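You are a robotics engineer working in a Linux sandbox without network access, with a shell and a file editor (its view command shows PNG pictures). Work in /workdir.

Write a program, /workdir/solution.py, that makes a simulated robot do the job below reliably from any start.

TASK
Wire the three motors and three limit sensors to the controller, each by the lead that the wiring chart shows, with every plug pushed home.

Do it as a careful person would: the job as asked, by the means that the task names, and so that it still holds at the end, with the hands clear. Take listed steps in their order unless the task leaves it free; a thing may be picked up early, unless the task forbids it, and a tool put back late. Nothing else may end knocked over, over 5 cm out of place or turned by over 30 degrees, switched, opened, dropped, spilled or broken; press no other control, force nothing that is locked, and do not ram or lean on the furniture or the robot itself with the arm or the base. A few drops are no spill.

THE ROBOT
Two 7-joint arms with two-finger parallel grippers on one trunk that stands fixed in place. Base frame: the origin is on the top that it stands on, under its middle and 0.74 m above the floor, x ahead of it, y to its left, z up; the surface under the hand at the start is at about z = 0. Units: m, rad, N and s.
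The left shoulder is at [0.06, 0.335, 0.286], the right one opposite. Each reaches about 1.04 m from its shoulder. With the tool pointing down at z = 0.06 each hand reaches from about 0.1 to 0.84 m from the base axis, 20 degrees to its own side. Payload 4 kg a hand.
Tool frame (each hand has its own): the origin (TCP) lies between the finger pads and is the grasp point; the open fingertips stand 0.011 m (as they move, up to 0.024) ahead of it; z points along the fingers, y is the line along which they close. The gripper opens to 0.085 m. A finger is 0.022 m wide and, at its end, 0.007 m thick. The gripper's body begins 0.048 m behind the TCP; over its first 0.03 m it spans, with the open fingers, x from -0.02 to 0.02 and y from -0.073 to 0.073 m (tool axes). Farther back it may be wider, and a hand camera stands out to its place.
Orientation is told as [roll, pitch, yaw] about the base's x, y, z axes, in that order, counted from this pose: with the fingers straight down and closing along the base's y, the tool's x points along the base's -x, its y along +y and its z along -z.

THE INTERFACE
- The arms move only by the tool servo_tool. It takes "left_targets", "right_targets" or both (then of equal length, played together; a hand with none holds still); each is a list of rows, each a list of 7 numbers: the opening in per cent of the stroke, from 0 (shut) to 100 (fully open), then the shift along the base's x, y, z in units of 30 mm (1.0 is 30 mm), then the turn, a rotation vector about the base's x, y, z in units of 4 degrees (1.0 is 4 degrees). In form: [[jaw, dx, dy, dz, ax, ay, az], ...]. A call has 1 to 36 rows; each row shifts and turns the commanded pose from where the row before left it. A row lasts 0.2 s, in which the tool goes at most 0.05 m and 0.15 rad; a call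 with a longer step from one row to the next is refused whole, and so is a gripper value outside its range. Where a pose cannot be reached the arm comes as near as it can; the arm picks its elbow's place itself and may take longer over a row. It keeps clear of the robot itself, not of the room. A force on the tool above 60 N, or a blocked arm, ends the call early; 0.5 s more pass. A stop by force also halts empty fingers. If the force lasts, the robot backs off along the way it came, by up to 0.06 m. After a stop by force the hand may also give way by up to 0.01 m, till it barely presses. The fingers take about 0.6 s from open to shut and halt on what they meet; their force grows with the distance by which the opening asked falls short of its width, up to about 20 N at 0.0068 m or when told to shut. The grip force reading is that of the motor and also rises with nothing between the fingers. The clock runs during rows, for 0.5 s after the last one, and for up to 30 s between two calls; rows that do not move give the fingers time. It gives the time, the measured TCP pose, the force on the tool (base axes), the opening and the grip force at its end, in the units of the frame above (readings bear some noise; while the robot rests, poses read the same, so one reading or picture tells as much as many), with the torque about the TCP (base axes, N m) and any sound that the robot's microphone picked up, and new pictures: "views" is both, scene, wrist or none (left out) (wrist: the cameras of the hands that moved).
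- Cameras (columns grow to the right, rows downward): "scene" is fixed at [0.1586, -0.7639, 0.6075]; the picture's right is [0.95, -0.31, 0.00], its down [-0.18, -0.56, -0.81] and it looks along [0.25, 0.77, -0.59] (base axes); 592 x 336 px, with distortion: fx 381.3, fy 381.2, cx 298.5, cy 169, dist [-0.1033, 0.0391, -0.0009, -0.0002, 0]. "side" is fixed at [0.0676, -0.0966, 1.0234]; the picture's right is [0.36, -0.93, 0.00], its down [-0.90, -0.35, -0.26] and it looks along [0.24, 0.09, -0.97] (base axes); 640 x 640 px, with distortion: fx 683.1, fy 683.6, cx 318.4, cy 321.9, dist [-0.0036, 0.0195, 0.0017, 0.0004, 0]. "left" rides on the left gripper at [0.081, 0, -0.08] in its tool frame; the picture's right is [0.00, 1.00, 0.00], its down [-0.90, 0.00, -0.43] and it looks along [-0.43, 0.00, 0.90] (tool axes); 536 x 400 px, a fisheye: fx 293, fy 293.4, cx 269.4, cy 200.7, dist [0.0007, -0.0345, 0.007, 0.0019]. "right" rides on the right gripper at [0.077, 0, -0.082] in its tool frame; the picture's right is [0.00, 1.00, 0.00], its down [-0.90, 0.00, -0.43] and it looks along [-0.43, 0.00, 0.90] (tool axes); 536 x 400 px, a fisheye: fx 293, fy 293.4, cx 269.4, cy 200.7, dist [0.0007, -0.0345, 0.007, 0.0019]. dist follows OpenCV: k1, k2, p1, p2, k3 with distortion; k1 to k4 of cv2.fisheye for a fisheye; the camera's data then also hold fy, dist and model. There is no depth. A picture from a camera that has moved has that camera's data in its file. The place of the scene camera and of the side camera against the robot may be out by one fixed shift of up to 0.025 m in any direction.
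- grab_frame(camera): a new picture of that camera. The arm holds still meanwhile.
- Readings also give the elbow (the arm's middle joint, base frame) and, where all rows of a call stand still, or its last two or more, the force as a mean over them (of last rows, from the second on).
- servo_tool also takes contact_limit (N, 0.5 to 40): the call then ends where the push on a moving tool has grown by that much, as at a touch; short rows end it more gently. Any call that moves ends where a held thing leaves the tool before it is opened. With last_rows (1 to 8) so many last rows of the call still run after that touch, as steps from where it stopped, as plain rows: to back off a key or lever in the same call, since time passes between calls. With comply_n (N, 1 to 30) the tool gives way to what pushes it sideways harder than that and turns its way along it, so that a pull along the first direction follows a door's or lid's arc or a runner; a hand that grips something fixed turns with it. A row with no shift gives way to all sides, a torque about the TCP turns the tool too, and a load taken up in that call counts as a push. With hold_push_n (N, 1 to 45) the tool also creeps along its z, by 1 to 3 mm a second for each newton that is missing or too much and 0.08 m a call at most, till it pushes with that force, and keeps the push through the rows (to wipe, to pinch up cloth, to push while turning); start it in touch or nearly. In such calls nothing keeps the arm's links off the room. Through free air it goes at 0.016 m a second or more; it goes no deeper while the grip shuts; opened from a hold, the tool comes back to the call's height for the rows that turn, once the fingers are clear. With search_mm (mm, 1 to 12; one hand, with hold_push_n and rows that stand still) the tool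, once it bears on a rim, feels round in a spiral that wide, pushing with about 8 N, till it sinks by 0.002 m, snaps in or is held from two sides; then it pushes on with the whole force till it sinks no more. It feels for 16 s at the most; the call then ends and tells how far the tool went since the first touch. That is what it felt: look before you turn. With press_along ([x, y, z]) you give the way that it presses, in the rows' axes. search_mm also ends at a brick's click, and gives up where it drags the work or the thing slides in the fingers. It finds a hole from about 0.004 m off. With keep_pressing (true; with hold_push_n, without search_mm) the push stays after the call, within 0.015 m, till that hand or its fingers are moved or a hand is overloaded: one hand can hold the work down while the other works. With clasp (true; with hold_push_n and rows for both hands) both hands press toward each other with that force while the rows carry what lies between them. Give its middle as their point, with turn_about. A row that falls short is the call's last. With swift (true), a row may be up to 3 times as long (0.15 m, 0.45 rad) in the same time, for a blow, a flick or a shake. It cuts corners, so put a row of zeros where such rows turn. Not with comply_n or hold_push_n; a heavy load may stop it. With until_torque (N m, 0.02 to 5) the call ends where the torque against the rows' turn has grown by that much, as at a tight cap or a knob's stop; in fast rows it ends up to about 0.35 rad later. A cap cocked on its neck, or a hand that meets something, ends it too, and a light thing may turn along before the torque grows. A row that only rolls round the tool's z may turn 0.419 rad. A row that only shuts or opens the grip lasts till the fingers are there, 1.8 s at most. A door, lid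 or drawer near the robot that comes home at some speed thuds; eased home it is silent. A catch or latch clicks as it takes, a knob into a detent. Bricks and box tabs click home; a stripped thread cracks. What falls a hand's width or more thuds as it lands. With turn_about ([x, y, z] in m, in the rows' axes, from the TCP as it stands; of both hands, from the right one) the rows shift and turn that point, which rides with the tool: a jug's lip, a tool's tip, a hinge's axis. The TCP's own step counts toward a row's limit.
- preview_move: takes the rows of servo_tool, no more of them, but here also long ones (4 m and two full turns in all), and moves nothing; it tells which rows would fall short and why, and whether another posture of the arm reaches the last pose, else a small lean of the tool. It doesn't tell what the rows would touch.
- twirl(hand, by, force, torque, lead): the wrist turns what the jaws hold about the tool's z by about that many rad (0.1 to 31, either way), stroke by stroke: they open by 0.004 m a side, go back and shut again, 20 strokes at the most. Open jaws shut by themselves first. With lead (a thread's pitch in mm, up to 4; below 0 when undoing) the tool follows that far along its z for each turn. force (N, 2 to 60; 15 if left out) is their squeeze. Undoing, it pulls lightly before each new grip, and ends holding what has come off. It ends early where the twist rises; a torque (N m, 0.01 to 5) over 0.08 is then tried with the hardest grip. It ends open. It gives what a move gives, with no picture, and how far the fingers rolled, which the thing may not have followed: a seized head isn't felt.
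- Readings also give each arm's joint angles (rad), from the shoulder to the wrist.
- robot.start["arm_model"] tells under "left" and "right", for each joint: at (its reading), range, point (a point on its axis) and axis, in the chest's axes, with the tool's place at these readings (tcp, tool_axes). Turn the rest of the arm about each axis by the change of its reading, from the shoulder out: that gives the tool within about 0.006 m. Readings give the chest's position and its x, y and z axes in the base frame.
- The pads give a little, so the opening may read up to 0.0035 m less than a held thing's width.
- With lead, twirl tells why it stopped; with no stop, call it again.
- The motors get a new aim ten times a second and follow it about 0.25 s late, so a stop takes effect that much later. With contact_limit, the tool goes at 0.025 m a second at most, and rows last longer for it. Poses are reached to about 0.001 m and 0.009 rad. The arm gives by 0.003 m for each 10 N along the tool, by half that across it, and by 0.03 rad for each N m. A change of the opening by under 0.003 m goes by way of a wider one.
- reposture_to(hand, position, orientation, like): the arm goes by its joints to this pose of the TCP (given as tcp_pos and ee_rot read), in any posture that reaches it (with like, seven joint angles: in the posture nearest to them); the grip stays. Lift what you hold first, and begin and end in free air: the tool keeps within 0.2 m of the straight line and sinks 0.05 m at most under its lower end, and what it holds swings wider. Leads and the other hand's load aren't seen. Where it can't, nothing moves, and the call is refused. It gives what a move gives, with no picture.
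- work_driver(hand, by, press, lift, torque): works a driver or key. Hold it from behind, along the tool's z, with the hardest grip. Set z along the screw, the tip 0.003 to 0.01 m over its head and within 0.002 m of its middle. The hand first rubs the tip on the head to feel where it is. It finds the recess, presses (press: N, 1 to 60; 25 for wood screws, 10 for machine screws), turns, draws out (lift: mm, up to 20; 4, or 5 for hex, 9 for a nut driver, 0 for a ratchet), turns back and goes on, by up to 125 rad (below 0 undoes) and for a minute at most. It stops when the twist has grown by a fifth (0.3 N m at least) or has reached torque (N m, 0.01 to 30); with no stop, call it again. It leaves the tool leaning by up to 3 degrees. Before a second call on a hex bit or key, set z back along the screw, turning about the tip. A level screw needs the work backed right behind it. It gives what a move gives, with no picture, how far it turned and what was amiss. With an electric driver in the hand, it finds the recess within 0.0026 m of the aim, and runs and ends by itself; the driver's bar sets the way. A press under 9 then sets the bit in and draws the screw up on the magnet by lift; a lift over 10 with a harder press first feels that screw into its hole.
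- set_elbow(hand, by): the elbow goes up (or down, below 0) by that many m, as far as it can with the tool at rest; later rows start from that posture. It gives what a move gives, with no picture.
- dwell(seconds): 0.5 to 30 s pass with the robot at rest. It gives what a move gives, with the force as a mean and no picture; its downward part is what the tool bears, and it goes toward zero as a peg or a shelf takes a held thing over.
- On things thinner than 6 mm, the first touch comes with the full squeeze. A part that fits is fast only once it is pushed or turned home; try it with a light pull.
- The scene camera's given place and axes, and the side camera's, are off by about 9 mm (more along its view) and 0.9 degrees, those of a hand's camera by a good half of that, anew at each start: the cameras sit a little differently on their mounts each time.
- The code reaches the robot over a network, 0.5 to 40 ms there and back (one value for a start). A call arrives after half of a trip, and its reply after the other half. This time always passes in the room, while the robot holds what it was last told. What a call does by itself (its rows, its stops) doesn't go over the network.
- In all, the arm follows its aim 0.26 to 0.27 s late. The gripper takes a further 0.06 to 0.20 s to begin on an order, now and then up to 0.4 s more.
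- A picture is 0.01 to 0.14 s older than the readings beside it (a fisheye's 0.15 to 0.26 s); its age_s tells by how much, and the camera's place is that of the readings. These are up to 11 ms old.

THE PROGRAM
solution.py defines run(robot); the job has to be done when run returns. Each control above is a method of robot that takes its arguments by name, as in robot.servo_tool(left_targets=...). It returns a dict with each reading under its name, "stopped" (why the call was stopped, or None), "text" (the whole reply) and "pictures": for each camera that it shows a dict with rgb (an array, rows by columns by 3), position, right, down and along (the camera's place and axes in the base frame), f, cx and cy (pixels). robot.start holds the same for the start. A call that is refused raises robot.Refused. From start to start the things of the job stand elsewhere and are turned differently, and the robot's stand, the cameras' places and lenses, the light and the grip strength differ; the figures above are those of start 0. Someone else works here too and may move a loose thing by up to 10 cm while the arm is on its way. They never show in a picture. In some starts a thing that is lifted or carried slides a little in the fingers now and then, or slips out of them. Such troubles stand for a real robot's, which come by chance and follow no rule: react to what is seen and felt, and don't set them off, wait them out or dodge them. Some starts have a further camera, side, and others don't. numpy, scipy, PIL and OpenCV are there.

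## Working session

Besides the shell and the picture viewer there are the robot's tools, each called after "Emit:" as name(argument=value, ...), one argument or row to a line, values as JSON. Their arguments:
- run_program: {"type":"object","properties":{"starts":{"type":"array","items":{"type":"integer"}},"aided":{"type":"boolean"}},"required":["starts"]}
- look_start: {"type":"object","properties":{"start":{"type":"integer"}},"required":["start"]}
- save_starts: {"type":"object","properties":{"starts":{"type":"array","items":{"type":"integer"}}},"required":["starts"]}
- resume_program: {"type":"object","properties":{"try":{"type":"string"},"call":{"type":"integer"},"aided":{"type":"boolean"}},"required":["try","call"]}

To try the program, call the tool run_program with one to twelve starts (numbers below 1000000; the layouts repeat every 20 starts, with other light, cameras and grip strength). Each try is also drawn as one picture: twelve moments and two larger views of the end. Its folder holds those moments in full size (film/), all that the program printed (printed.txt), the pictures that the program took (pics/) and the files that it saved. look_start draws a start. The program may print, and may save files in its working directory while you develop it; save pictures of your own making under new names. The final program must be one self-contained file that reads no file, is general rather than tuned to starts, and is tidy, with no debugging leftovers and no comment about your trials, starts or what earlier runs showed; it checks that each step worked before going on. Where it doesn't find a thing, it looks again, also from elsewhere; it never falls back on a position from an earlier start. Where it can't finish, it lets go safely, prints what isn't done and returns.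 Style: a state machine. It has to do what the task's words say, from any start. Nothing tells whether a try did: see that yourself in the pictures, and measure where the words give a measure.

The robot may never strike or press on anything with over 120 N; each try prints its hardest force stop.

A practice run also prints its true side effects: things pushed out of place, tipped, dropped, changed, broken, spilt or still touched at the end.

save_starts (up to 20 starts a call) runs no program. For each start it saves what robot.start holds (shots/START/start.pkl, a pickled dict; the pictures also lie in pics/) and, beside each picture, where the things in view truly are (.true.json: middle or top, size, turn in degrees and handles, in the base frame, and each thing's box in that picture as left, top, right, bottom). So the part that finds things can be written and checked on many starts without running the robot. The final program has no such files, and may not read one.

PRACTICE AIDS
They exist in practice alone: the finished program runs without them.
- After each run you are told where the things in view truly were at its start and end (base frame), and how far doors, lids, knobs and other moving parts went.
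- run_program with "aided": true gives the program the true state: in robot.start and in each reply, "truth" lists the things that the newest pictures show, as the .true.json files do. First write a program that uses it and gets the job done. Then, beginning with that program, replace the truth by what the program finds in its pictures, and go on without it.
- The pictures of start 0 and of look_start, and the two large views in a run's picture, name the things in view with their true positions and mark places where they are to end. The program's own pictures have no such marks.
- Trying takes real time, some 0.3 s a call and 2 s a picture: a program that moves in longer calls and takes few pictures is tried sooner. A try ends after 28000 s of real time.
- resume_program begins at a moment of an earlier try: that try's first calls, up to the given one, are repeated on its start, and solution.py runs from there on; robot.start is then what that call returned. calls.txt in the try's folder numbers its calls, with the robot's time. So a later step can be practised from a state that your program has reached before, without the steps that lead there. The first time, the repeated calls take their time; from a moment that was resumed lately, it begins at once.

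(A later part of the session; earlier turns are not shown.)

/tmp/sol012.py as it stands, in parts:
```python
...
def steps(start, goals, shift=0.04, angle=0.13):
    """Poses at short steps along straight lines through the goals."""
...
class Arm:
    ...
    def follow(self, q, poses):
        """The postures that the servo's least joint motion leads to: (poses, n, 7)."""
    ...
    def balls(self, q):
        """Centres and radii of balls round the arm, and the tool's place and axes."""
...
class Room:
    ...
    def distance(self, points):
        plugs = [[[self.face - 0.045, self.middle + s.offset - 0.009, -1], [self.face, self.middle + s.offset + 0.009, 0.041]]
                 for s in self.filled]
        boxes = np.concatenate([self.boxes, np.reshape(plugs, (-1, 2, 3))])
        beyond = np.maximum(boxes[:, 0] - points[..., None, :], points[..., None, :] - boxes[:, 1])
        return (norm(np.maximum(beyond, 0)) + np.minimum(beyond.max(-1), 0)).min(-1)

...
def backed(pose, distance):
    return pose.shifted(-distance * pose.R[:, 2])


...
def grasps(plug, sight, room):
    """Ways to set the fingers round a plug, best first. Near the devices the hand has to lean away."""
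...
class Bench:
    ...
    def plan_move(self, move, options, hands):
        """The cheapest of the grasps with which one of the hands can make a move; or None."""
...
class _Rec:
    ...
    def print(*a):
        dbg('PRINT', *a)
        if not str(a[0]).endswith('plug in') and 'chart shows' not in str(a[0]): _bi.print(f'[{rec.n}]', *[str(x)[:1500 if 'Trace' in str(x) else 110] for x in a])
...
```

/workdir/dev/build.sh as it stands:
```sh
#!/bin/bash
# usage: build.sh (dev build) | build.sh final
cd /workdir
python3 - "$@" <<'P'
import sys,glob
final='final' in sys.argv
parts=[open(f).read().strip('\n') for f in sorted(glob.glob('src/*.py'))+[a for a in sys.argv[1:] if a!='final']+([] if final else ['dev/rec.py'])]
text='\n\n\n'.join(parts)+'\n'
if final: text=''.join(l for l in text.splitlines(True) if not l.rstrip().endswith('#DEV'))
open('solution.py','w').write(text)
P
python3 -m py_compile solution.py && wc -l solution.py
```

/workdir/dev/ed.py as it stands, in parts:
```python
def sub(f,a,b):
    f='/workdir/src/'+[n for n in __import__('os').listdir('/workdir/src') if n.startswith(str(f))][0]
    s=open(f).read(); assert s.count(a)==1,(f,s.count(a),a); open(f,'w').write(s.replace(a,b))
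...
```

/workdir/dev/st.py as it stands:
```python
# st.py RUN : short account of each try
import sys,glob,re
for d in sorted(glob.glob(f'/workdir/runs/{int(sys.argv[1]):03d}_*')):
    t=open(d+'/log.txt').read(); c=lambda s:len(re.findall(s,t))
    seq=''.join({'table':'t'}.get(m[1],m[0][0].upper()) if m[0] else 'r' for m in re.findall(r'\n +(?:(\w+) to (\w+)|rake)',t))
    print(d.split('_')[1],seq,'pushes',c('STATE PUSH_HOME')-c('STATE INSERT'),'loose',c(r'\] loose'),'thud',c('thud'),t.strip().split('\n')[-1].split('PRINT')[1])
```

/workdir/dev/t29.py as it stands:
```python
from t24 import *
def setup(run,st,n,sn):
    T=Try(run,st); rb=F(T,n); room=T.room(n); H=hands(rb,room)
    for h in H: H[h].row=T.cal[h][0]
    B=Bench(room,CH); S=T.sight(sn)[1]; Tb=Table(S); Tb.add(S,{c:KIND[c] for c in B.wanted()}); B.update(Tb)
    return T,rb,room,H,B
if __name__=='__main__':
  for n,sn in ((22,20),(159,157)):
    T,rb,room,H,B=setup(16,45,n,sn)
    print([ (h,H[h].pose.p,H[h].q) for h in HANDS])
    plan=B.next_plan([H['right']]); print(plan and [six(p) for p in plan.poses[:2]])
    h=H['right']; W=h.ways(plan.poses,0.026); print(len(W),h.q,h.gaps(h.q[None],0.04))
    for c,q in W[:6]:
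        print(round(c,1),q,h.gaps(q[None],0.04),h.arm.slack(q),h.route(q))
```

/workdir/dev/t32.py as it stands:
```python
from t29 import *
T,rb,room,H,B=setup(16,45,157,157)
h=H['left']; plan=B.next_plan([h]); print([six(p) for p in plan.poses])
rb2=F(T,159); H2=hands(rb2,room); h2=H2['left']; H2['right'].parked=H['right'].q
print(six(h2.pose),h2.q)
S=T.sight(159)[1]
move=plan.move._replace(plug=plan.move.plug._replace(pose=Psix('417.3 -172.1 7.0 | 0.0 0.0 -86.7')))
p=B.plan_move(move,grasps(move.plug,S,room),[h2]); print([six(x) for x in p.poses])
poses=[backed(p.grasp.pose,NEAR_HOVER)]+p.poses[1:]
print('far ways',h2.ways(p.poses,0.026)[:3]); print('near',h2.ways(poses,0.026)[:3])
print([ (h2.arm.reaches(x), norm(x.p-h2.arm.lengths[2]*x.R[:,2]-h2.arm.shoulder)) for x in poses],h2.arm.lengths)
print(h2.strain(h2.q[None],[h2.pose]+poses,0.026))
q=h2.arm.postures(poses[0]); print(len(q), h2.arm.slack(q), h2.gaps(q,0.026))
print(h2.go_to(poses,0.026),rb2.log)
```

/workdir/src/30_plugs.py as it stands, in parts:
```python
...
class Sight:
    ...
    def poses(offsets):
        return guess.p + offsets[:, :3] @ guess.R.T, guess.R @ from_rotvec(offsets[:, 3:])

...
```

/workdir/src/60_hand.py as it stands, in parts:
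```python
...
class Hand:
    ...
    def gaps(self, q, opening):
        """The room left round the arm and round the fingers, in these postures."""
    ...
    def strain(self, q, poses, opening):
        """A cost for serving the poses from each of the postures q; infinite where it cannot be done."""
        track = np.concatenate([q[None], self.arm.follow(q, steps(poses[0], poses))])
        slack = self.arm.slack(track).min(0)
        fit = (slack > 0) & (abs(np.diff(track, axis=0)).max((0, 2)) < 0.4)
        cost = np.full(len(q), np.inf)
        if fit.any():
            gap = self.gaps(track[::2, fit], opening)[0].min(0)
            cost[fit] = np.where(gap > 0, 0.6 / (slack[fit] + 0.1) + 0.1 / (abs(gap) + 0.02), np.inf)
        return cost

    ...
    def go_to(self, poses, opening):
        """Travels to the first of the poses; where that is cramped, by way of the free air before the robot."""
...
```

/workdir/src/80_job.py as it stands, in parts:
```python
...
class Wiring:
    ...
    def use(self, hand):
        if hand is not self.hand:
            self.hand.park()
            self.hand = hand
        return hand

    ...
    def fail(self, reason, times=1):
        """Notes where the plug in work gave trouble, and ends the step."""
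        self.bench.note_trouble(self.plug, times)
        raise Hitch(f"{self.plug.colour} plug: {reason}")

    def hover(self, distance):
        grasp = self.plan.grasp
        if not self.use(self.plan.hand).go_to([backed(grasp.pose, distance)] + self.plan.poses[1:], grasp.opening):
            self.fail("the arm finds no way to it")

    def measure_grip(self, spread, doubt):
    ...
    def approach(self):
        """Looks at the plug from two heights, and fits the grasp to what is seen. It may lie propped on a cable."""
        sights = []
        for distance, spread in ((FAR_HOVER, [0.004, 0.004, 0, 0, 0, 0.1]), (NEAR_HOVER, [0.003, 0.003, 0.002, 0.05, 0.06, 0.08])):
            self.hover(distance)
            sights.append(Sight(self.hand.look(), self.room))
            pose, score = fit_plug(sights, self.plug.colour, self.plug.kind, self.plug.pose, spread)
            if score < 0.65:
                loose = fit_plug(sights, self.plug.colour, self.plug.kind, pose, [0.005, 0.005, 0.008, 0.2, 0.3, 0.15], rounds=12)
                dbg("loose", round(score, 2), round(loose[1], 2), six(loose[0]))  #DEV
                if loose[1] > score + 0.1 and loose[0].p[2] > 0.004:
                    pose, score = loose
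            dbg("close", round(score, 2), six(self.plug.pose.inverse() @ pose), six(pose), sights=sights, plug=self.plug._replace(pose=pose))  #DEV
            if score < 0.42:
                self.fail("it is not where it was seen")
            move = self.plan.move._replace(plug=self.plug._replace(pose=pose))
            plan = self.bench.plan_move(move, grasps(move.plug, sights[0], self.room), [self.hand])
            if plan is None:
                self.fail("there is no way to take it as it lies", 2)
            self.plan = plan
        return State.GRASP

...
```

```bash
cd /workdir/dev && cat >> t32.py <<'E'
tr=h2.arm.follow(h2.q[None],steps(h2.pose,poses))
c,r,tcp,R=h2.arm.balls(tr[:,0]); print(h2.gaps(tr[:,0],0.026)[0]); print((room.distance(c)-r)[:4]); print(c[2])
E
python3 t32.py | tail -22; tail -qn1 ../runs/016_*/log.txt
```

```text
57 [0.014 0.093 0.27  0.464 0.656 0.827 0.967 0.986 0.874 0.753 0.625 0.494 0.361 0.555 0.68  0.8   0.879 0.71  0.515 0.291 0.041 0.11  0.351 0.561 0.743 0.873 0.752 0.625 0.494 0.361 0.014 0.126 0.158 0.143 0.361 0.564
 0.751 0.733 0.61  0.484 0.358 0.08  0.085 0.106 0.142 0.197 0.269 0.292 0.041 0.144 0.361 0.564 0.752 0.732 0.61  0.484 0.358] (array([ 0.007,  0.007,  0.007,  0.007,  0.007,  0.007,  0.007,  0.007,  0.007, -0.007, -0.018, -0.026, -0.029,  0.007,  0.007,  0.007,  0.007,  0.007,  0.007,  0.007,  0.007,  0.007,  0.007,  0.007,  0.007,  0.007,
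       -0.007, -0.018, -0.026, -0.029,  0.007,  0.007,  0.007,  0.007,  0.007,  0.007,  0.007, -0.009, -0.022, -0.03 , -0.032,  0.007,  0.007,  0.007,  0.007,  0.007,  0.007,  0.007,  0.007,  0.007,  0.007,  0.007,
        0.007, -0.009, -0.022, -0.03 , -0.032]), array([0.006, 0.006, 0.006, 0.006, 0.006, 0.006, 0.006, 0.006, 0.006, 0.006, 0.006, 0.006, 0.006, 0.006, 0.006, 0.006, 0.006, 0.006, 0.006, 0.006, 0.006, 0.006, 0.006, 0.006, 0.006, 0.006, 0.006, 0.006, 0.006, 0.006,
       0.006, 0.006, 0.006, 0.006, 0.006, 0.006, 0.006, 0.006, 0.006, 0.006, 0.006, 0.006, 0.006, 0.006, 0.006, 0.006, 0.006, 0.006, 0.006, 0.006, 0.006, 0.006, 0.006, 0.006, 0.006, 0.006, 0.006]))
True ['s11', 's11']
[ 0.007 -0.004  0.007  0.038  0.072  0.096  0.099  0.103  0.094  0.075  0.059  0.058  0.06   0.052]
[[ 0.236  0.162  0.061  0.079  0.082  0.047  0.01   0.02   0.024  0.007  0.049]
 [ 0.234  0.158  0.049  0.068  0.073  0.034 -0.004  0.016  0.02  -0.003  0.026]
 [ 0.234  0.162  0.061  0.079  0.083  0.044  0.012  0.016  0.02   0.007  0.05 ]
 [ 0.235  0.168  0.076  0.1    0.111  0.074  0.038  0.047  0.049  0.042  0.075]]
[[ 0.197  0.289  0.323]
 [ 0.332  0.243  0.36 ]
 [ 0.447  0.203  0.392]
 [ 0.435  0.095  0.379]
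 [ 0.423 -0.014  0.367]
 [ 0.413 -0.107  0.356]
 [ 0.415 -0.147  0.15 ]
 [ 0.415 -0.135  0.209]
 [ 0.414 -0.122  0.278]
 [ 0.411 -0.07   0.125]
 [ 0.412 -0.082  0.199]]
[414 810s] PRINT sim 810 real 1417 cpu 78
[492 1049s] PRINT sim 1049 real 1778 cpu 130
[474 1034s] PRINT sim 1034 real 1785 cpu 152
[512 1088s] PRINT sim 1088 real 1853 cpu 123
[688 1493s] PRINT sim 1493 real 2596 cpu 189
[472 942s] PRINT sim 942 real 1619 cpu 103
[475 965s] PRINT sim 965 real 1647 cpu 107
[4 7s] PRINT sim 7 real 16 cpu 1
```

```bash
cd /workdir/dev && cat ed.py sv.py; python3 - <<'E'
from ed import *
sub('60','gap = self.gaps(track[::2, fit], opening)[0].min(0)','gap = self.gaps(track[:, fit], opening)[0].min(0)')
E
sed -n '/^\[38[5-9] /,/^\[41[2-9] /p' ../runs/016_start49/log.txt | cut -c1-220 | head -50
```

```text
def sub(f,a,b):
    f='/workdir/src/'+[n for n in __import__('os').listdir('/workdir/src') if n.startswith(str(f))][0]
    s=open(f).read(); assert s.count(a)==1,(f,s.count(a),a); open(f,'w').write(s.replace(a,b))
def between(f,a,b,new):
    f='/workdir/src/'+[n for n in __import__('os').listdir('/workdir/src') if n.startswith(str(f))][0]
    s=open(f).read(); i=s.index(a); j=s.index(b,i+len(a)) if b else len(s); open(f,'w').write(s[:i]+new+s[j:])
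import sys,glob,cv2,numpy as np
# sv.py run start kind(s|d) [from to] [out]
d=f'/workdir/runs/{int(sys.argv[1]):03d}_start{sys.argv[2]}'; kind=sys.argv[3]
lo,hi=(int(sys.argv[4]),int(sys.argv[5])) if len(sys.argv)>5 else (0,9999)
fs=[f for f in sorted(glob.glob(f'{d}/{kind[0]}_*.jpg')) if lo<=int(f.split('/')[-1][2:6])<=hi and kind[1:] in f.split('/')[-1]]
ims=[cv2.imread(f) for f in fs]
if kind[0]=='s':
    cols=4 if len(ims)>15 else 3 if len(ims)>4 else 2; k={4:.5,3:.62,2:.9}[cols]
    ims=[cv2.resize(i,None,fx=k,fy=k,interpolation=cv2.INTER_AREA) for i in ims][:36]
else: cols=min(6,len(ims)); ims=ims[:30]
ims+=[ims[0]*0]*(-len(ims)%cols)
cv2.imwrite('/workdir/v/'+(sys.argv[6] if len(sys.argv)>6 else 'a')+'.png',np.vstack([np.hstack(ims[i:i+cols]) for i in range(0,len(ims),cols)])); print(len(fs))
[385 835s] eased 11.6 (456.5 -160.5 54.3 | 179.9 3.5 180.0) [-1.8, -2.6, -2.5]
[385 835s] STATE RELEASE
[388 838s] seat LIMITS Z 0.94 (0.8 -0.1 0.0 | 0.0 0.0 -0.2)
[388 838s] PRINT LIMITS Z: white plug in
[388 838s] STATE SURVEY
[390 844s] survey [('g', 0.39, 0, 'rb'), ('r', 0.39, 0, 'b'), ('b', 0.38, 0, ''), ('p', 0.44, 2, 'y'), ('y', 0.39, 0, 'w'), ('w', 0.4, 1, '')]
[390 844s] STATE CHOOSE
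[390 844s] target white -23.0 [] None
[390 844s] plan right 2.0
       white to Z LIMIT move 0.0 grasp 2.6
[390 844s] STATE APPROACH
[395 857s] close 0.83 (-7.3 1.0 0.0 | 0.0 0.0 -7.2) (291.7 -442.0 7.0 | 0.0 0.0 -78.0)
[397 860s] close 0.84 (1.2 0.0 -1.1 | 0.7 -3.6 0.9) (292.0 -443.1 5.9 | 0.7 -3.6 -77.2)
[397 860s] STATE GRASP
[401 867s] down 1.3 0.026 (-1.8 -0.2 -1.8 | -8.0 -5.0 0.7) err (-0.7 -0.3 0.4 | 0.3 -0.0 -0.1) low 0.0011 False
[402 869s] shut 0.0148 [0.6, 0.1, 1.3] 32.5
[403 870s] grip 0.88 0.0148 change (-0.6 0.5 -0.1 | -0.0 -0.7 0.0) is (0.3 0.5 -46.2 | 0.0 4.4 0.0)
[403 870s] STATE CARRY
[404 874s] hauled {} 0.0148 [1.2, 0.4, 0.1]
[405 875s] grip 0.79 0.0148 change (3.3 -0.2 1.7 | -0.2 -18.6 1.1) is (3.8 0.3 -44.8 | -0.1 -14.2 1.1)
[405 875s] STATE INSERT
[405 875s] PRINT INSERT: white plug: it does not go in
[405 875s] STATE RECOVER
[406 876s] STATE PUT_DOWN
[407 879s] hauled {} 0.0148 [1.2, -0.1, 0.2]
[408 881s]     servo_tool [] stopped in row 6 (right hand): the force on the tool changed by as much as was asked; the 
[410 884s] STATE SURVEY
[413 889s] survey [('g', 0.39, 0, 'rb'), ('r', 0.39, 0, 'b'), ('b', 0.39, 0, ''), ('p', 0.43, 2, 'y'), ('y', 0.39, 0, 'w'), ('w', 0.4, 1, '')]
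```

```bash
cd /workdir/dev && python3 st.py 16; grep -n -E "PRINT|snap|click|purple to" ../runs/016_start50/log.txt | cut -c1-150 | head -80; python3 sv.py 16 50 s
```

```text
start42 ttGGtRRttPPBBYYWW pushes 0 loose 0 thud 0  sim 810 real 1417 cpu 78
start45 tttGGRRttrttBBtWWtPPYrY pushes 0 loose 0 thud 0  sim 1049 real 1778 cpu 130
start47 tttGGRtrtRtYYPPtBBWrtrrW pushes 0 loose 1 thud 0  sim 1034 real 1785 cpu 152
start49 tttGGtttRRBBtrYrYWWWtPP pushes -1 loose 1 thud 0  sim 1088 real 1853 cpu 123
start50 ttttWWtBBtttRRrtRGtttttttttrGPPYrY pushes 0 loose 13 thud 0  sim 1493 real 2596 cpu 189
start56 tttYYGGrrrGtBBRRtRPPWW pushes 1 loose 0 thud 0  sim 942 real 1619 cpu 103
start58 tttGGGtPPYYYrYBBRRWW pushes 0 loose 4 thud 0  sim 965 real 1647 cpu 107
start59  pushes 0 loose 0 thud 0  sim 7 real 16 cpu 1
7:[17 43s] PRINT The chart shows: X MOTOR green, Y MOTOR red, Z MOTOR blue, X LIMIT purple, Y LIMIT yellow, Z LIMIT white
45:       purple to table move -10.2 grasp 0.0
88:[97 208s]     servo_tool ['heard: snap'] stopped in row 5 (right hand): it sank and bears again, or is held from two sides; the com
98:[104 218s] PRINT Z LIMIT: white plug in
116:[127 270s]     servo_tool ['heard: snap'] stopped in row 5 (right hand): it sank and bears again, or is held from two sides; the com
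126:[134 280s] PRINT LIMITS Z: white plug in
165:[173 370s]     servo_tool ['heard: snap'] 
170:[177 376s] PRINT MOTORS Z: blue plug in
188:[195 409s]     servo_tool ['heard: snap'] stopped in row 5 (left hand): it sank and bears again, or is held from two sides; the comm
198:[202 419s] PRINT Z MOTOR: blue plug in
234:       purple to table move -11.9 grasp 0.0
259:[268 557s] PRINT CARRY: red plug: the left hand fell short (stopped in row 9 (left hand): the held thing left the tool; the commanded pose is now 
278:[289 596s]     servo_tool ['heard: snap'] stopped in row 5 (left hand): it sank and bears again, or is held from two sides; the comm
288:[296 606s] PRINT Y MOTOR: red plug in
340:[354 743s]     servo_tool ['heard: snap'] 
345:[358 748s] PRINT MOTORS Y: red plug in
365:[379 795s]     servo_tool ['heard: snap'] stopped in row 5 (left hand): it sank and bears again, or is held from two sides; the comm
375:[386 805s] PRINT X MOTOR: green plug in
381:       purple to table move -14.6 grasp 2.2
384:[390 814s] PRINT APPROACH: the right arm refused a posture (it found no way there; nothing moved)
391:       purple to table move -14.6 grasp 2.2
394:[396 825s] PRINT APPROACH: the right arm refused a posture (it found no way there; nothing moved)
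401:       purple to table move -18.5 grasp 2.6
404:[402 834s] PRINT APPROACH: the right arm refused a posture (it found no way there; nothing moved)
411:       purple to table move -34.8 grasp 2.0
443:       purple to table move -23.5 grasp 1.1
483:[492 1068s] PRINT GRASP: green plug: something is in the fingers' way
499:[507 1100s] PRINT GRASP: green plug: something is in the fingers' way
529:[540 1179s]     servo_tool ['heard: snap'] stopped in row 5 (left hand): it sank and bears again, or is held from two sides; the comm
539:[547 1189s] PRINT MOTORS X: green plug in
545:       purple to LIMITS X move 0.0 grasp 1.7
557:[568 1234s]     servo_tool ['heard: snap'] stopped in row 5 (right hand): it sank and bears again, or is held from two sides; the com
567:[575 1244s] PRINT LIMITS X: purple plug in
573:       purple to X LIMIT move 0.0 grasp 0.0
585:[598 1293s]     servo_tool ['heard: snap'] stopped in row 5 (left hand): it sank and bears again, or is held from two sides; the comm
595:[605 1303s] PRINT X LIMIT: purple plug in
613:[626 1346s]     servo_tool ['heard: snap'] stopped in row 5 (right hand): it sank and bears again, or is held from two sides; the com
623:[633 1356s] PRINT Y LIMIT: yellow plug in
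651:[664 1441s]     servo_tool ['heard: snap'] stopped in row 5 (right hand): it sank and bears again, or is held from two sides; the com
661:[671 1451s] PRINT LIMITS Y: yellow plug in
678:[688 1493s] PRINT All twelve plugs are home.
679:[688 1493s] PRINT sim 1493 real 2596 cpu 189
34
```

View /workdir/v/a.png

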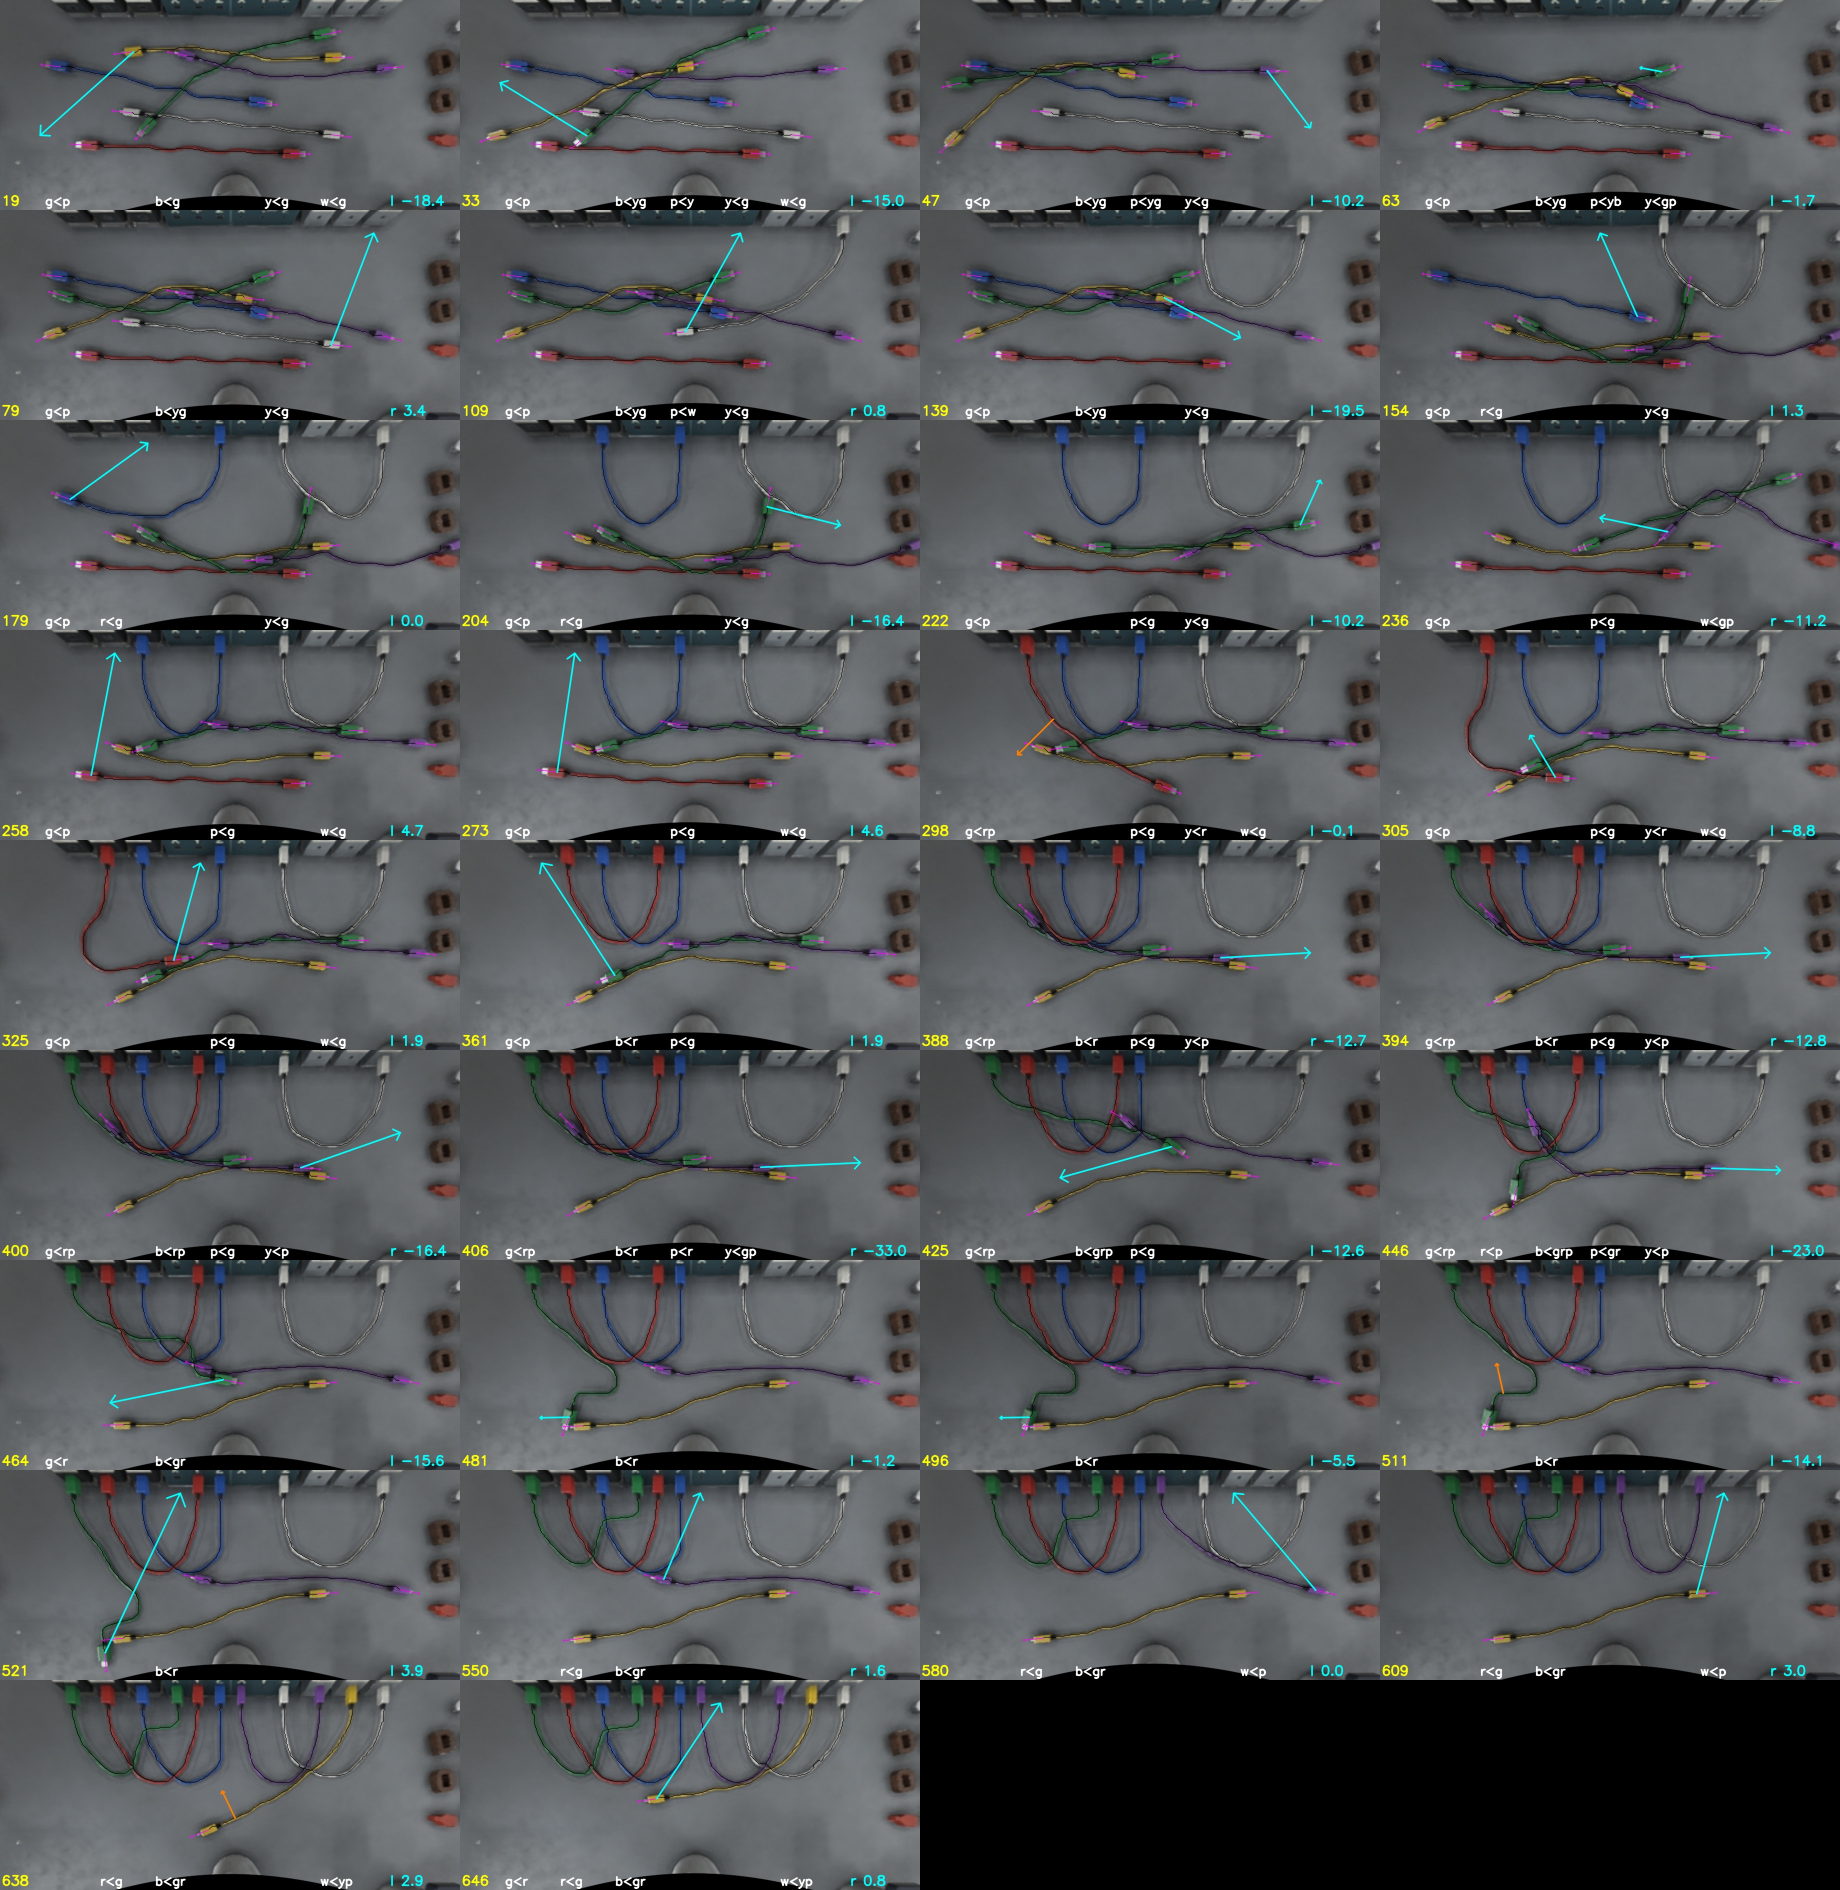

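```bash
cd /workdir/dev && python3 - <<'E'
from ed import *
sub('80','''    def hover(self, distance):
        grasp = self.plan.grasp
        if not self.use(self.plan.hand).go_to([backed(grasp.pose, distance)] + self.plan.poses[1:], grasp.opening):
            self.fail("the arm finds no way to it")
''','''    def hover(self, distance, or_other_hand=False):
        """Brings the hand above the plug in work."""
        grasp = self.plan.grasp
        if not self.use(self.plan.hand).go_to([backed(grasp.pose, distance)] + self.plan.poses[1:], grasp.opening):
            plan = or_other_hand and self.bench.plan_move(self.plan.move, self.bench.grasps.get(self.plug, []), [self.hand.other])
            if not plan:
                self.fail("the arm finds no way to it")
            self.plan = plan
            self.hover(distance)
''')
sub('80','''            self.hover(distance)
            sights.append''','''            self.hover(distance, or_other_hand=not sights)
            sights.append''')
E
cat ../src/20_row.py ../src/30_plugs.py ../src/40_leads.py; ./build.sh
```

```text
# ---------------------------------------------------------------- the row of devices

def find_row(view):
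    """Where the controller's middle meets the sockets' plane, from above: (score, x, y)."""
    step = 0.002
    x, y = np.meshgrid(0.075 - step * np.arange(46), 0.35 - step * np.arange(255), indexing="ij")
    on_row = (x > 0) & (x < DEVICE_DEPTH - 0.004)
    controller = on_row & (abs(y) < 0.122)
    motors = on_row & np.any([abs(y - s.offset) < 0.028 for s in SOCKETS[:3]], axis=0)
    origin = np.array([0.75, view.pose.p[1] + 0.55, DEVICE_HEIGHT])
    points = grid(origin, -step * EY, -step * EX, 550, 250)
    seen = view.inside(view.project(points))
    logs = np.log(view.sample(points) + 8.0)
    logs[~seen] = np.median(logs[seen], axis=0)
    warmth = logs[..., 0] - logs[..., 1:].mean(-1)
    warmth = np.clip(warmth - np.median(warmth), -0.4, 0.15)
    brightness = np.clip(logs.mean(-1) - np.median(logs), -0.6, 0.3)
    match = best_match(0.7 * correlate(warmth, 0.3 * motors - controller)
                       + 0.3 * correlate(brightness, 0.5 * motors - controller))
    if match is None:
        return 0.0, 0.0, 0.0
    return match[2], origin[0] - step * match[1] - x[0, 0], origin[1] - step * match[0] - y[0, 0]


def find_table_edge(view, row):
    """The y of the table's left edge, beyond which a wall may stand; None where none is seen."""
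    step = 0.002
    points = grid([row[0] + 0.15, row[1] + ROW_SPAN[1] + 0.06, 0], step * EY, -step * EX, 150, 150)
    logs = cv2.GaussianBlur(np.log(view.sample(points) + 8.0), (0, 0), 1.5)
    seen = view.inside(view.project(points), 8)
    change = np.median(np.where(seen[:, 6:] & seen[:, :-6], norm(logs[:, 6:] - logs[:, :-6]), 0), axis=0)
    if change.max() < 0.08:
        return None
    return points[0, 3 + np.argmax(change > 0.6 * change.max()), 1]


PATCH_STEP = 0.00025


def socket_template(socket, blur):
    half = np.array([40, 32] if socket.kind is BLADE else [28, 28])
    y, z = np.meshgrid(*[(np.arange(8 * h + 4) - 4 * h - 1.5) * PATCH_STEP / 4 for h in half])
    outside = np.maximum(abs(y) - 0.0063, abs(z) - 0.0043) if socket.kind is BLADE else np.hypot(y, z) - 0.00305
    face, rim, opening = socket.greys
    fine = np.where(outside < 0, opening, np.where(outside < 0.001, rim, face)).astype(np.float32)
    return cv2.GaussianBlur(cv2.resize(fine, tuple(2 * half + 1), interpolation=cv2.INTER_AREA), (0, 0), blur)


def find_socket(view, socket, place, reach):
    """The pixel at which an empty socket is seen within reach of a place, or None."""
    if not view.inside(view.project(place), 20) or unit(place - view.pose.p)[0] < 0.42:
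        return None
    margin, matches = int(reach / PATCH_STEP), []
    for blur in (1.5, 3.0, 4.5):
        template = socket_template(socket, blur)
        rows, columns = np.array(template.shape) + 2 * margin
        corner = place + np.array([0, columns - 1, rows - 1]) * PATCH_STEP / 2
        patch = view.sample(grid(corner, -PATCH_STEP * EY, -PATCH_STEP * EZ, columns, rows)).mean(-1)
        matches.append(best_match(correlate(patch, template)) or (0, 0, 0))
    column, row, score = max(matches, key=lambda match: match[2])
    return view.project(place - np.array([0, column - margin, row - margin]) * PATCH_STEP) if score > 0.8 else None


def calibrate(pictures, room):
    """The row's pose and the error of a camera's mount, from pictures of the sockets; None if they don't agree."""
    def unpack(v):
        return Pose([room.face, room.middle, SOCKET_HEIGHT] + v[:3], turn(2, v[3])), Pose(v[4:7], from_rotvec(v[7:]))

    def predict(v):
        row, mount = unpack(v)
        return row.apply([s.offset * EY for s in SOCKETS]), [View(p, View.stated_pose(p) @ mount) for p in pictures]

    def misfit(v):
        places, views = predict(v)
        return np.array([views[i].project(places[k]) - pixel for i, k, pixel in seen])
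    doubt = np.array([0.02, 0.02, 0.0003, 0.003] + [0.005] * 3 + [0.01] * 3)
    v = np.zeros(10)
    for reach in (0.016, 0.006, 0.003):
        places, views = predict(v)
        seen = [(i, k, find_socket(view, socket, places[k], reach))
                for i, view in enumerate(views) for k, socket in enumerate(SOCKETS)]
        seen = [sighting for sighting in seen if sighting[2] is not None]
        if len(seen) < 6:
            return None
        v = least_squares(lambda v: np.r_[misfit(v).ravel() / 0.4, v / doubt], v, loss="soft_l1", x_scale=doubt).x
    agreeing = np.bincount([i for i, _, _ in seen], norm(misfit(v)) < 1.0)
    return unpack(v) if np.sum(agreeing >= 2) >= 3 else None
# ---------------------------------------------------------------- seeing plugs

def tint_strength(rgb, colour):
    """About 1 where white-balanced values have this colour, else 0."""
    hue, saturation = TINTS[colour]
    phases = (hue - np.array([0, 120, 240])) * DEG
    tint = rgb @ np.cos(phases) - 1.5 * abs(rgb @ np.sin(phases))
    return (tint / (0.7 * saturation * (rgb.max(-1) + 0.1))).clip(0, 1.2).astype(np.float32)


def read_chart(view, room):
    """The colours of the chart's six lines from the top down; None where they are not clear."""
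    rows, up = 30, np.array([np.sin(CHART_LEAN), 0, np.cos(CHART_LEAN)])
    corner = np.array([room.face + CHART_FOOT, room.middle + 0.2, 0]) + (CHART_TOP_LINE + CHART_PITCH / 2) * up
    rgb = cv2.blur(view.sample(grid(corner, -0.002 * EY, -CHART_PITCH / rows * up, 200, 6 * rows)).astype(np.float32), (25, 1))
    hue, saturation, _ = cv2.split(cv2.cvtColor(rgb / (np.percentile(rgb, 85, axis=0) + 1).astype(np.float32), cv2.COLOR_RGB2HSV))
    tints = np.array([saturation * (1 - (wrap((hue - tint) * DEG) / (40 * DEG)) ** 2).clip(0) for tint, _ in TINTS.values()])
    tints = maximum_filter1d(tints, 7, axis=1).reshape(len(TINTS), 6, -1)
    scores = np.concatenate([tints, [0.24 - tints.max(0)]])         # colour, line, place of reading
    orders = scores.argmax(0)
    complete = (np.sort(orders, axis=0) == np.arange(6)[:, None]).all(0)
    readings = Counter(map(tuple, orders[:, complete].T)).most_common(1)
    if not readings or readings[0][1] < max(40, 0.8 * complete.sum()):
        return None
    return [COLOURS[i] for i in readings[0][0]]


class Sight:
    """A view with its colours measured against the table's grey."""

    def __init__(self, view, room):
        self.view, self.room = view, room
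        points = view.on_level(grid([20, 10], np.array([8, 0]), np.array([0, 8]), 62, 28), 0.0)
        on_table = (points[..., 0] < room.face - 0.01) & (points[..., 1] < room.edge)
        samples = view.rgb[10:234:8, 20:516:8][on_table if on_table.sum() > 100 else ...].reshape(-1, 3)
        self.rgb = (cv2.GaussianBlur(view.rgb.astype(np.float32), (0, 0), 0.6) / np.median(samples, axis=0)).astype(np.float32)
        self.maps = {"black": -np.log(self.rgb.max(-1) + 0.1) / 0.6, "white": np.log(self.rgb.min(-1) + 0.1) / 0.45}
        self.saturation = np.ptp(self.rgb, axis=-1) / (self.rgb.max(-1) + 0.1)

    def strength(self, colour):
        """A map that rises by about 1 from the surroundings to a thing of this colour."""
        if colour not in self.maps:
            self.maps[colour] = tint_strength(self.rgb, colour)
        return self.maps[colour]

    def level(self, colour, points):
        """The colour's strength over a level grid of 2 mm, with the table at zero."""
        values = self.view.sample(points, self.strength(colour))
        if colour not in TINTS:
            bare = np.where(self.view.sample(points, self.saturation) < 0.12, values, np.median(values))
            values -= (cv2.medianBlur((bare * 40 + 128).clip(0, 255).astype(np.uint8), 41) - 128.0) / 40
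            values *= 1.5
        return values * self.view.inside(self.view.project(points))

    def clutter(self, points, colours=COLOURS):
        """1 where leads lie on a level grid of 2 mm, else 0."""
        levels = np.max([self.level(colour, points) for colour in colours], axis=0)
        return ((levels > 0.45) & (points[..., 0] < self.room.face - 0.005)).astype(np.float32)

    def contrast(self, colour, outline, places, axes, reach):
        """How well the outline of a plug fits at each of many poses, from about 0 to 1."""
        points, normals, weights, on_boot = outline
        reach = max(reach, 1.1 * norm(places[0] - self.view.pose.p) / self.view.focal[0])
        sides = np.vstack([points - reach * normals, points + reach * normals])
        world = places[:, None] + sides @ axes.swapaxes(1, 2)
        values = np.where(np.r_[on_boot, on_boot], self.view.sample(world, self.strength("black")),
                          self.view.sample(world, self.strength(colour)))
        return np.tanh(1.2 * (values[:, :len(points)] - values[:, len(points):])).clip(-0.3) @ weights


def plug_outline(kind, eye):
    """Points, outward normals, weights and boot marks on a plug's outline, seen from a place in its frame."""
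    bevel = 0.001
    half = np.array([BODY_LENGTH, kind.width, kind.height]) / 2 - bevel
    found = []
    for along, shares in ((0, (-0.8, -0.4, 0, 0.4, 0.8)), (1, (-0.85, 0.85)), (2, (-0.5, 0.5))):
        i, j = (along + 1) % 3, (along + 2) % 3
        for a, b, share in product((-1, 1), (-1, 1), shares):
            point = np.zeros(3)
            point[[along, i, j]] = half[[along, i, j]] * [share, a, b]
            ray = unit(eye - point)
            if (a * ray[i] > 0) != (b * ray[j] > 0):
                normal = np.cross(np.eye(3)[along], ray)
                length = norm(normal) * 2 * half[along] / len(shares)
                normal = unit(normal) * np.sign(a * normal[i] + b * normal[j])
                found.append((point + bevel * normal, normal, length, False))
    rear = -BODY_LENGTH / 2
    ray = unit(eye - rear * EX)
    side = unit(np.cross(EX, ray))
    facing, forward = np.cross(side, EX), np.cross(ray, side)
    hidden = max(ray[0] / max(ray @ facing, 0.1), 0) * kind.height / 2
    for share, sign in product((0.2, 0.5, 0.8), (-1, 1)):
        if share * BOOT_LENGTH > hidden:
            radius = np.interp(share, [0, 1], BOOT_WIDTHS) / 2
            found.append(((rear - share * BOOT_LENGTH) * EX + sign * radius * side, sign * side, 0.004, True))
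    found.append(((rear - BOOT_LENGTH) * EX + kind.cable / 2 * facing, -forward, 0.01, True))
    found.append((rear * EX + (kind.height / 2 if hidden else BOOT_WIDTHS[0] / 2) * facing, forward, 0.012, True))
    points, normals, weights, on_boot = map(np.array, zip(*found))
    return points, normals, weights / weights.sum(), on_boot


def fit_plug(sights, colour, kind, guess, spread, doubt=None, rounds=9):
    """The pose near a guess at which a plug fits the sights best, and how well it does.

    Spread gives the range of the search in the plug's x, y, z, roll, pitch and yaw; doubt, how far
    each may well be from the guess.
    """
    random, spread = np.random.default_rng(0), np.array(spread, float)
    doubt = np.maximum(10 * spread if doubt is None else doubt, 1e-6)

    def poses(offsets):
        return guess.p + offsets[:, :3] @ guess.R.T, guess.R @ from_rotvec(offsets[:, 3:])

    def scores(offsets, reach):
        places, axes = poses(offsets)
        return np.mean([sight.contrast(colour, plug_outline(kind, (sight.view.pose.p - places[0]) @ axes[0]),
                                       places, axes, reach) for sight in sights], axis=0)
    mean, scatter = np.zeros(6), np.diag(spread)
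    for reach in np.geomspace(0.0025, 0.0005, rounds):
        offsets = mean + random.normal(size=(400, len(scatter))) @ scatter
        offsets[0] = mean
        best = offsets[np.argsort(0.01 * np.sum((offsets / doubt) ** 2, -1) - scores(offsets, reach))[:30]]
        scatter = np.linalg.qr(best - (mean + best.mean(0)) / 2, mode="r") * 1.15 / np.sqrt(len(best))
        mean = best.mean(0)
    places, axes = poses(mean[None])
    return Pose(places[0], axes[0]), scores(mean[None], 0.0012)[0]


def find_plugs(sight, colour, kind, low, high):
    """Plugs of one colour that lie between two corners on the table: (score, pose), best first."""
    step, z = 0.002, kind.height / 2
    columns, rows = ((np.array(high) - low) / step + 1).astype(int)
    points = grid([*low, z], step * EX, step * EY, columns, rows)
    solid = cv2.erode(sight.level(colour, points), cv2.getStructuringElement(cv2.MORPH_ELLIPSE, (5, 5)))
    solid = cv2.GaussianBlur(solid.clip(0), (0, 0), 2)
    peaks = np.argwhere((solid == cv2.dilate(solid, np.ones((13, 13)))) & (solid > 0.1))
    shifts = grid([-0.009, -0.009, 0], 0.003 * EX, 0.003 * EY, 7, 7).reshape(-1, 3)
    found = []
    for row, column in sorted(peaks, key=lambda peak: -solid[tuple(peak)])[:7]:
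        trials = []
        for axes in turn(2, np.arange(0, 360, 15) * DEG):
            places = points[row, column] + shifts
            outline = plug_outline(kind, (sight.view.pose.p - points[row, column]) @ axes)
            scores = sight.contrast(colour, outline, places, np.tile(axes, (len(places), 1, 1)), 0.0025)
            trials.append((scores.max(), Pose(places[scores.argmax()], axes)))
        guess = max(trials, key=lambda trial: trial[0])[1]
        pose, score = fit_plug([sight], colour, kind, guess, [0.002, 0.002, 0, 0, 0, 0.1], rounds=5)
        found.append((score, pose))
    found.sort(key=lambda plug: -plug[0])
    return [(score, pose) for i, (score, pose) in enumerate(found)
            if all(norm(pose.p - other.p) > 0.013 for _, other in found[:i])]


# ---------------------------------------------------------------- tracing leads

Plug = namedtuple("Plug", "colour kind pose")
# A lead's line of points (x, y) runs from end to end, and starts at a socket if it is in one. Its
# plugs are the loose ones seen at the two ends; its covers, the colours of leads that lie on it.
Lead = namedtuple("Lead", "colour kind line plugs covers")


def heading(v):
    return np.arctan2(v[..., 1], v[..., 0])


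def arc_lengths(line):
    return np.r_[0, np.cumsum(norm(np.diff(line, axis=0)))]


def resampled(line, count):
    arcs = arc_lengths(line)
    return np.transpose([np.interp(np.linspace(0, arcs[-1], count), arcs, values) for values in line.T])


def nearest(points, others):
    """The distance from each of the points to the nearest of the others."""
    return cKDTree(others).query(points)[0] if len(others) else np.full(np.shape(points)[:-1], np.inf)


class Table:
    """The leads' colours on the table in front of the devices, gathered from one sight or more."""
    STEP, SHAPE = 0.002, (441, 200)

    def __init__(self, sight):
        self.room, self.overview = sight.room, sight
        self.low = np.array([self.room.face - 0.402, self.room.middle - 0.42])
        self.points = grid([*self.low, 0.005], self.STEP * EX, self.STEP * EY, *self.SHAPE[::-1])
        self.seen = np.zeros(self.SHAPE, bool)
        self.levels = {name: np.zeros(self.SHAPE) for name in (*COLOURS, "black")}
        self.plugs = {colour: [] for colour in COLOURS}
        cells = np.arange(self.seen.size).reshape(self.SHAPE)
        self.links = np.hstack([[a.ravel(), b.ravel()] for a, b in (
            (cells[1:], cells[:-1]), (cells[:, 1:], cells[:, :-1]),
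            (cells[1:, 1:], cells[:-1, :-1]), (cells[1:, :-1], cells[:-1, 1:]))])

    def add(self, sight, kinds):
        """Takes in what is new in a sight, and its plugs of the given colours and kinds."""
        fresh = sight.view.inside(sight.view.project(self.points)) & ~self.seen
        self.seen |= fresh
        for name, level in self.levels.items():
            level[fresh] = sight.level(name, self.points)[fresh].clip(0, 1)
        for colour, kind in kinds.items():
            self.plugs[colour] += find_plugs(sight, colour, kind, self.low, self.points[-1, -1, :2])

    def cells(self, points):
        columns, rows = np.rint((np.asarray(points)[..., :2] - self.low) / self.STEP).astype(int).T
        return np.ravel_multi_index((rows, columns), self.SHAPE, mode="clip")

    def trace(self, colour, start, goals):
        """Follows a cable from a point: its line, and which of the goals it ends at (or None)."""
        places, anything = self.points[..., :2].reshape(-1, 2), np.max(list(self.levels.values()), axis=0)
        toll = (1 + 3 * (1 - self.levels[colour] / 0.7).clip(0) + 12 * (1 - anything / 0.6).clip(0)).ravel()
        (a, b), first = self.links, self.cells(start)
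        graph = csr_matrix((norm(places[a] - places[b]) * (toll[a] + toll[b]) / 2, (a, b)), (len(toll),) * 2)
        costs, before = dijkstra(graph, directed=False, indices=first, return_predecessors=True)
        before[first] = first
        lengths, hop = norm(places - places[before]), before
        for _ in range(9):
            lengths, hop = lengths + lengths[hop], hop[hop]
        gains = lengths - 0.25 * costs          # grows along the colour, and falls over the bare table
        ends = [self.cells(goal) for goal in goals]
        found = next((i for i, end in enumerate(ends) if gains[end] > gains.max() - 0.06), None)
        path = [gains.argmax() if found is None else ends[found]]
        while path[-1] != first:
            path.append(before[path[-1]])
        return places[path[::-1] + path[:1]], found

    def lead(self, colour, kind, seats):
        """The lead of a colour, which has plugs in these seats; None where it is not seen."""
        view = self.overview.view
        boots = [view.on_level(view.project(seat.apply(-(BODY_LENGTH / 2 + BOOT_LENGTH) * EX)), 0.005) for seat in seats]
        if len(boots) == 2:
            return Lead(colour, kind, self.trace(colour, boots[0], boots[1:])[0], (None, None), set())
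        seen = [(score, pose) for score, pose in sorted(self.plugs[colour], key=lambda plug: -plug[0])
                if score > 0.2 and all(norm(np.cross(seat.p - pose.p, unit(view.pose.p - pose.p))) > 0.018 for seat in seats)]
        for first in [(0, Pose(boots[0], np.eye(3)))] if boots else seen[:3]:
            others = [plug for plug in seen if norm(plug[1].p - first[1].p) > 0.03]
            line, found = self.trace(colour, first[1].p, [pose.p for _, pose in others])
            length = arc_lengths(line)[-1]
            if boots or length > 0.2:
                ends = ((first, line), ((0, None) if found is None else others[found], line[::-1]))
                plugs = [Plug(colour, kind, self.outward(pose, points))
                         if score > (0.25 if length > 0.35 else 0.45) else None for (score, pose), points in ends]
                return Lead(colour, kind, line, plugs, set())
        return None

    @staticmethod
    def outward(pose, line):
        """A plug's pose with its tip away from the line that starts at it."""
        backward = (line[:13][-1] - line[0]) @ pose.R[:2, 0] > 0
        return Pose(pose.p, turn(2, np.pi * backward) @ pose.R)

    def leads(self, kinds, seats):
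        """The leads that are seen, by colour. Where two cross, the colour of the lower one breaks off."""
        def hidden(lead, other):
            cells = self.cells(lead.line[nearest(lead.line, other.line) < 0.011])
            return (self.levels[other.colour] - self.levels[lead.colour]).ravel()[cells].max(initial=0)
        leads = list(filter(None, (self.lead(colour, kind, seats[colour]) for colour, kind in kinds.items())))
        for lead, other in permutations(leads, 2):
            if hidden(lead, other) > np.clip(hidden(other, lead), 0.2, 0.6):
                lead.covers.add(other.colour)
        return {lead.colour: lead for lead in leads}

    def shows_plug(self, colour, seat):
        """Whether the overview has this colour on top of a seat."""
        top = seat.apply(grid([-0.012, -0.003, 0.007], 0.003 * EX, 0.002 * EY, 6, 4))
        return self.overview.view.sample(top, self.overview.strength(colour)).mean() > 0.45
1752 solution.py
```

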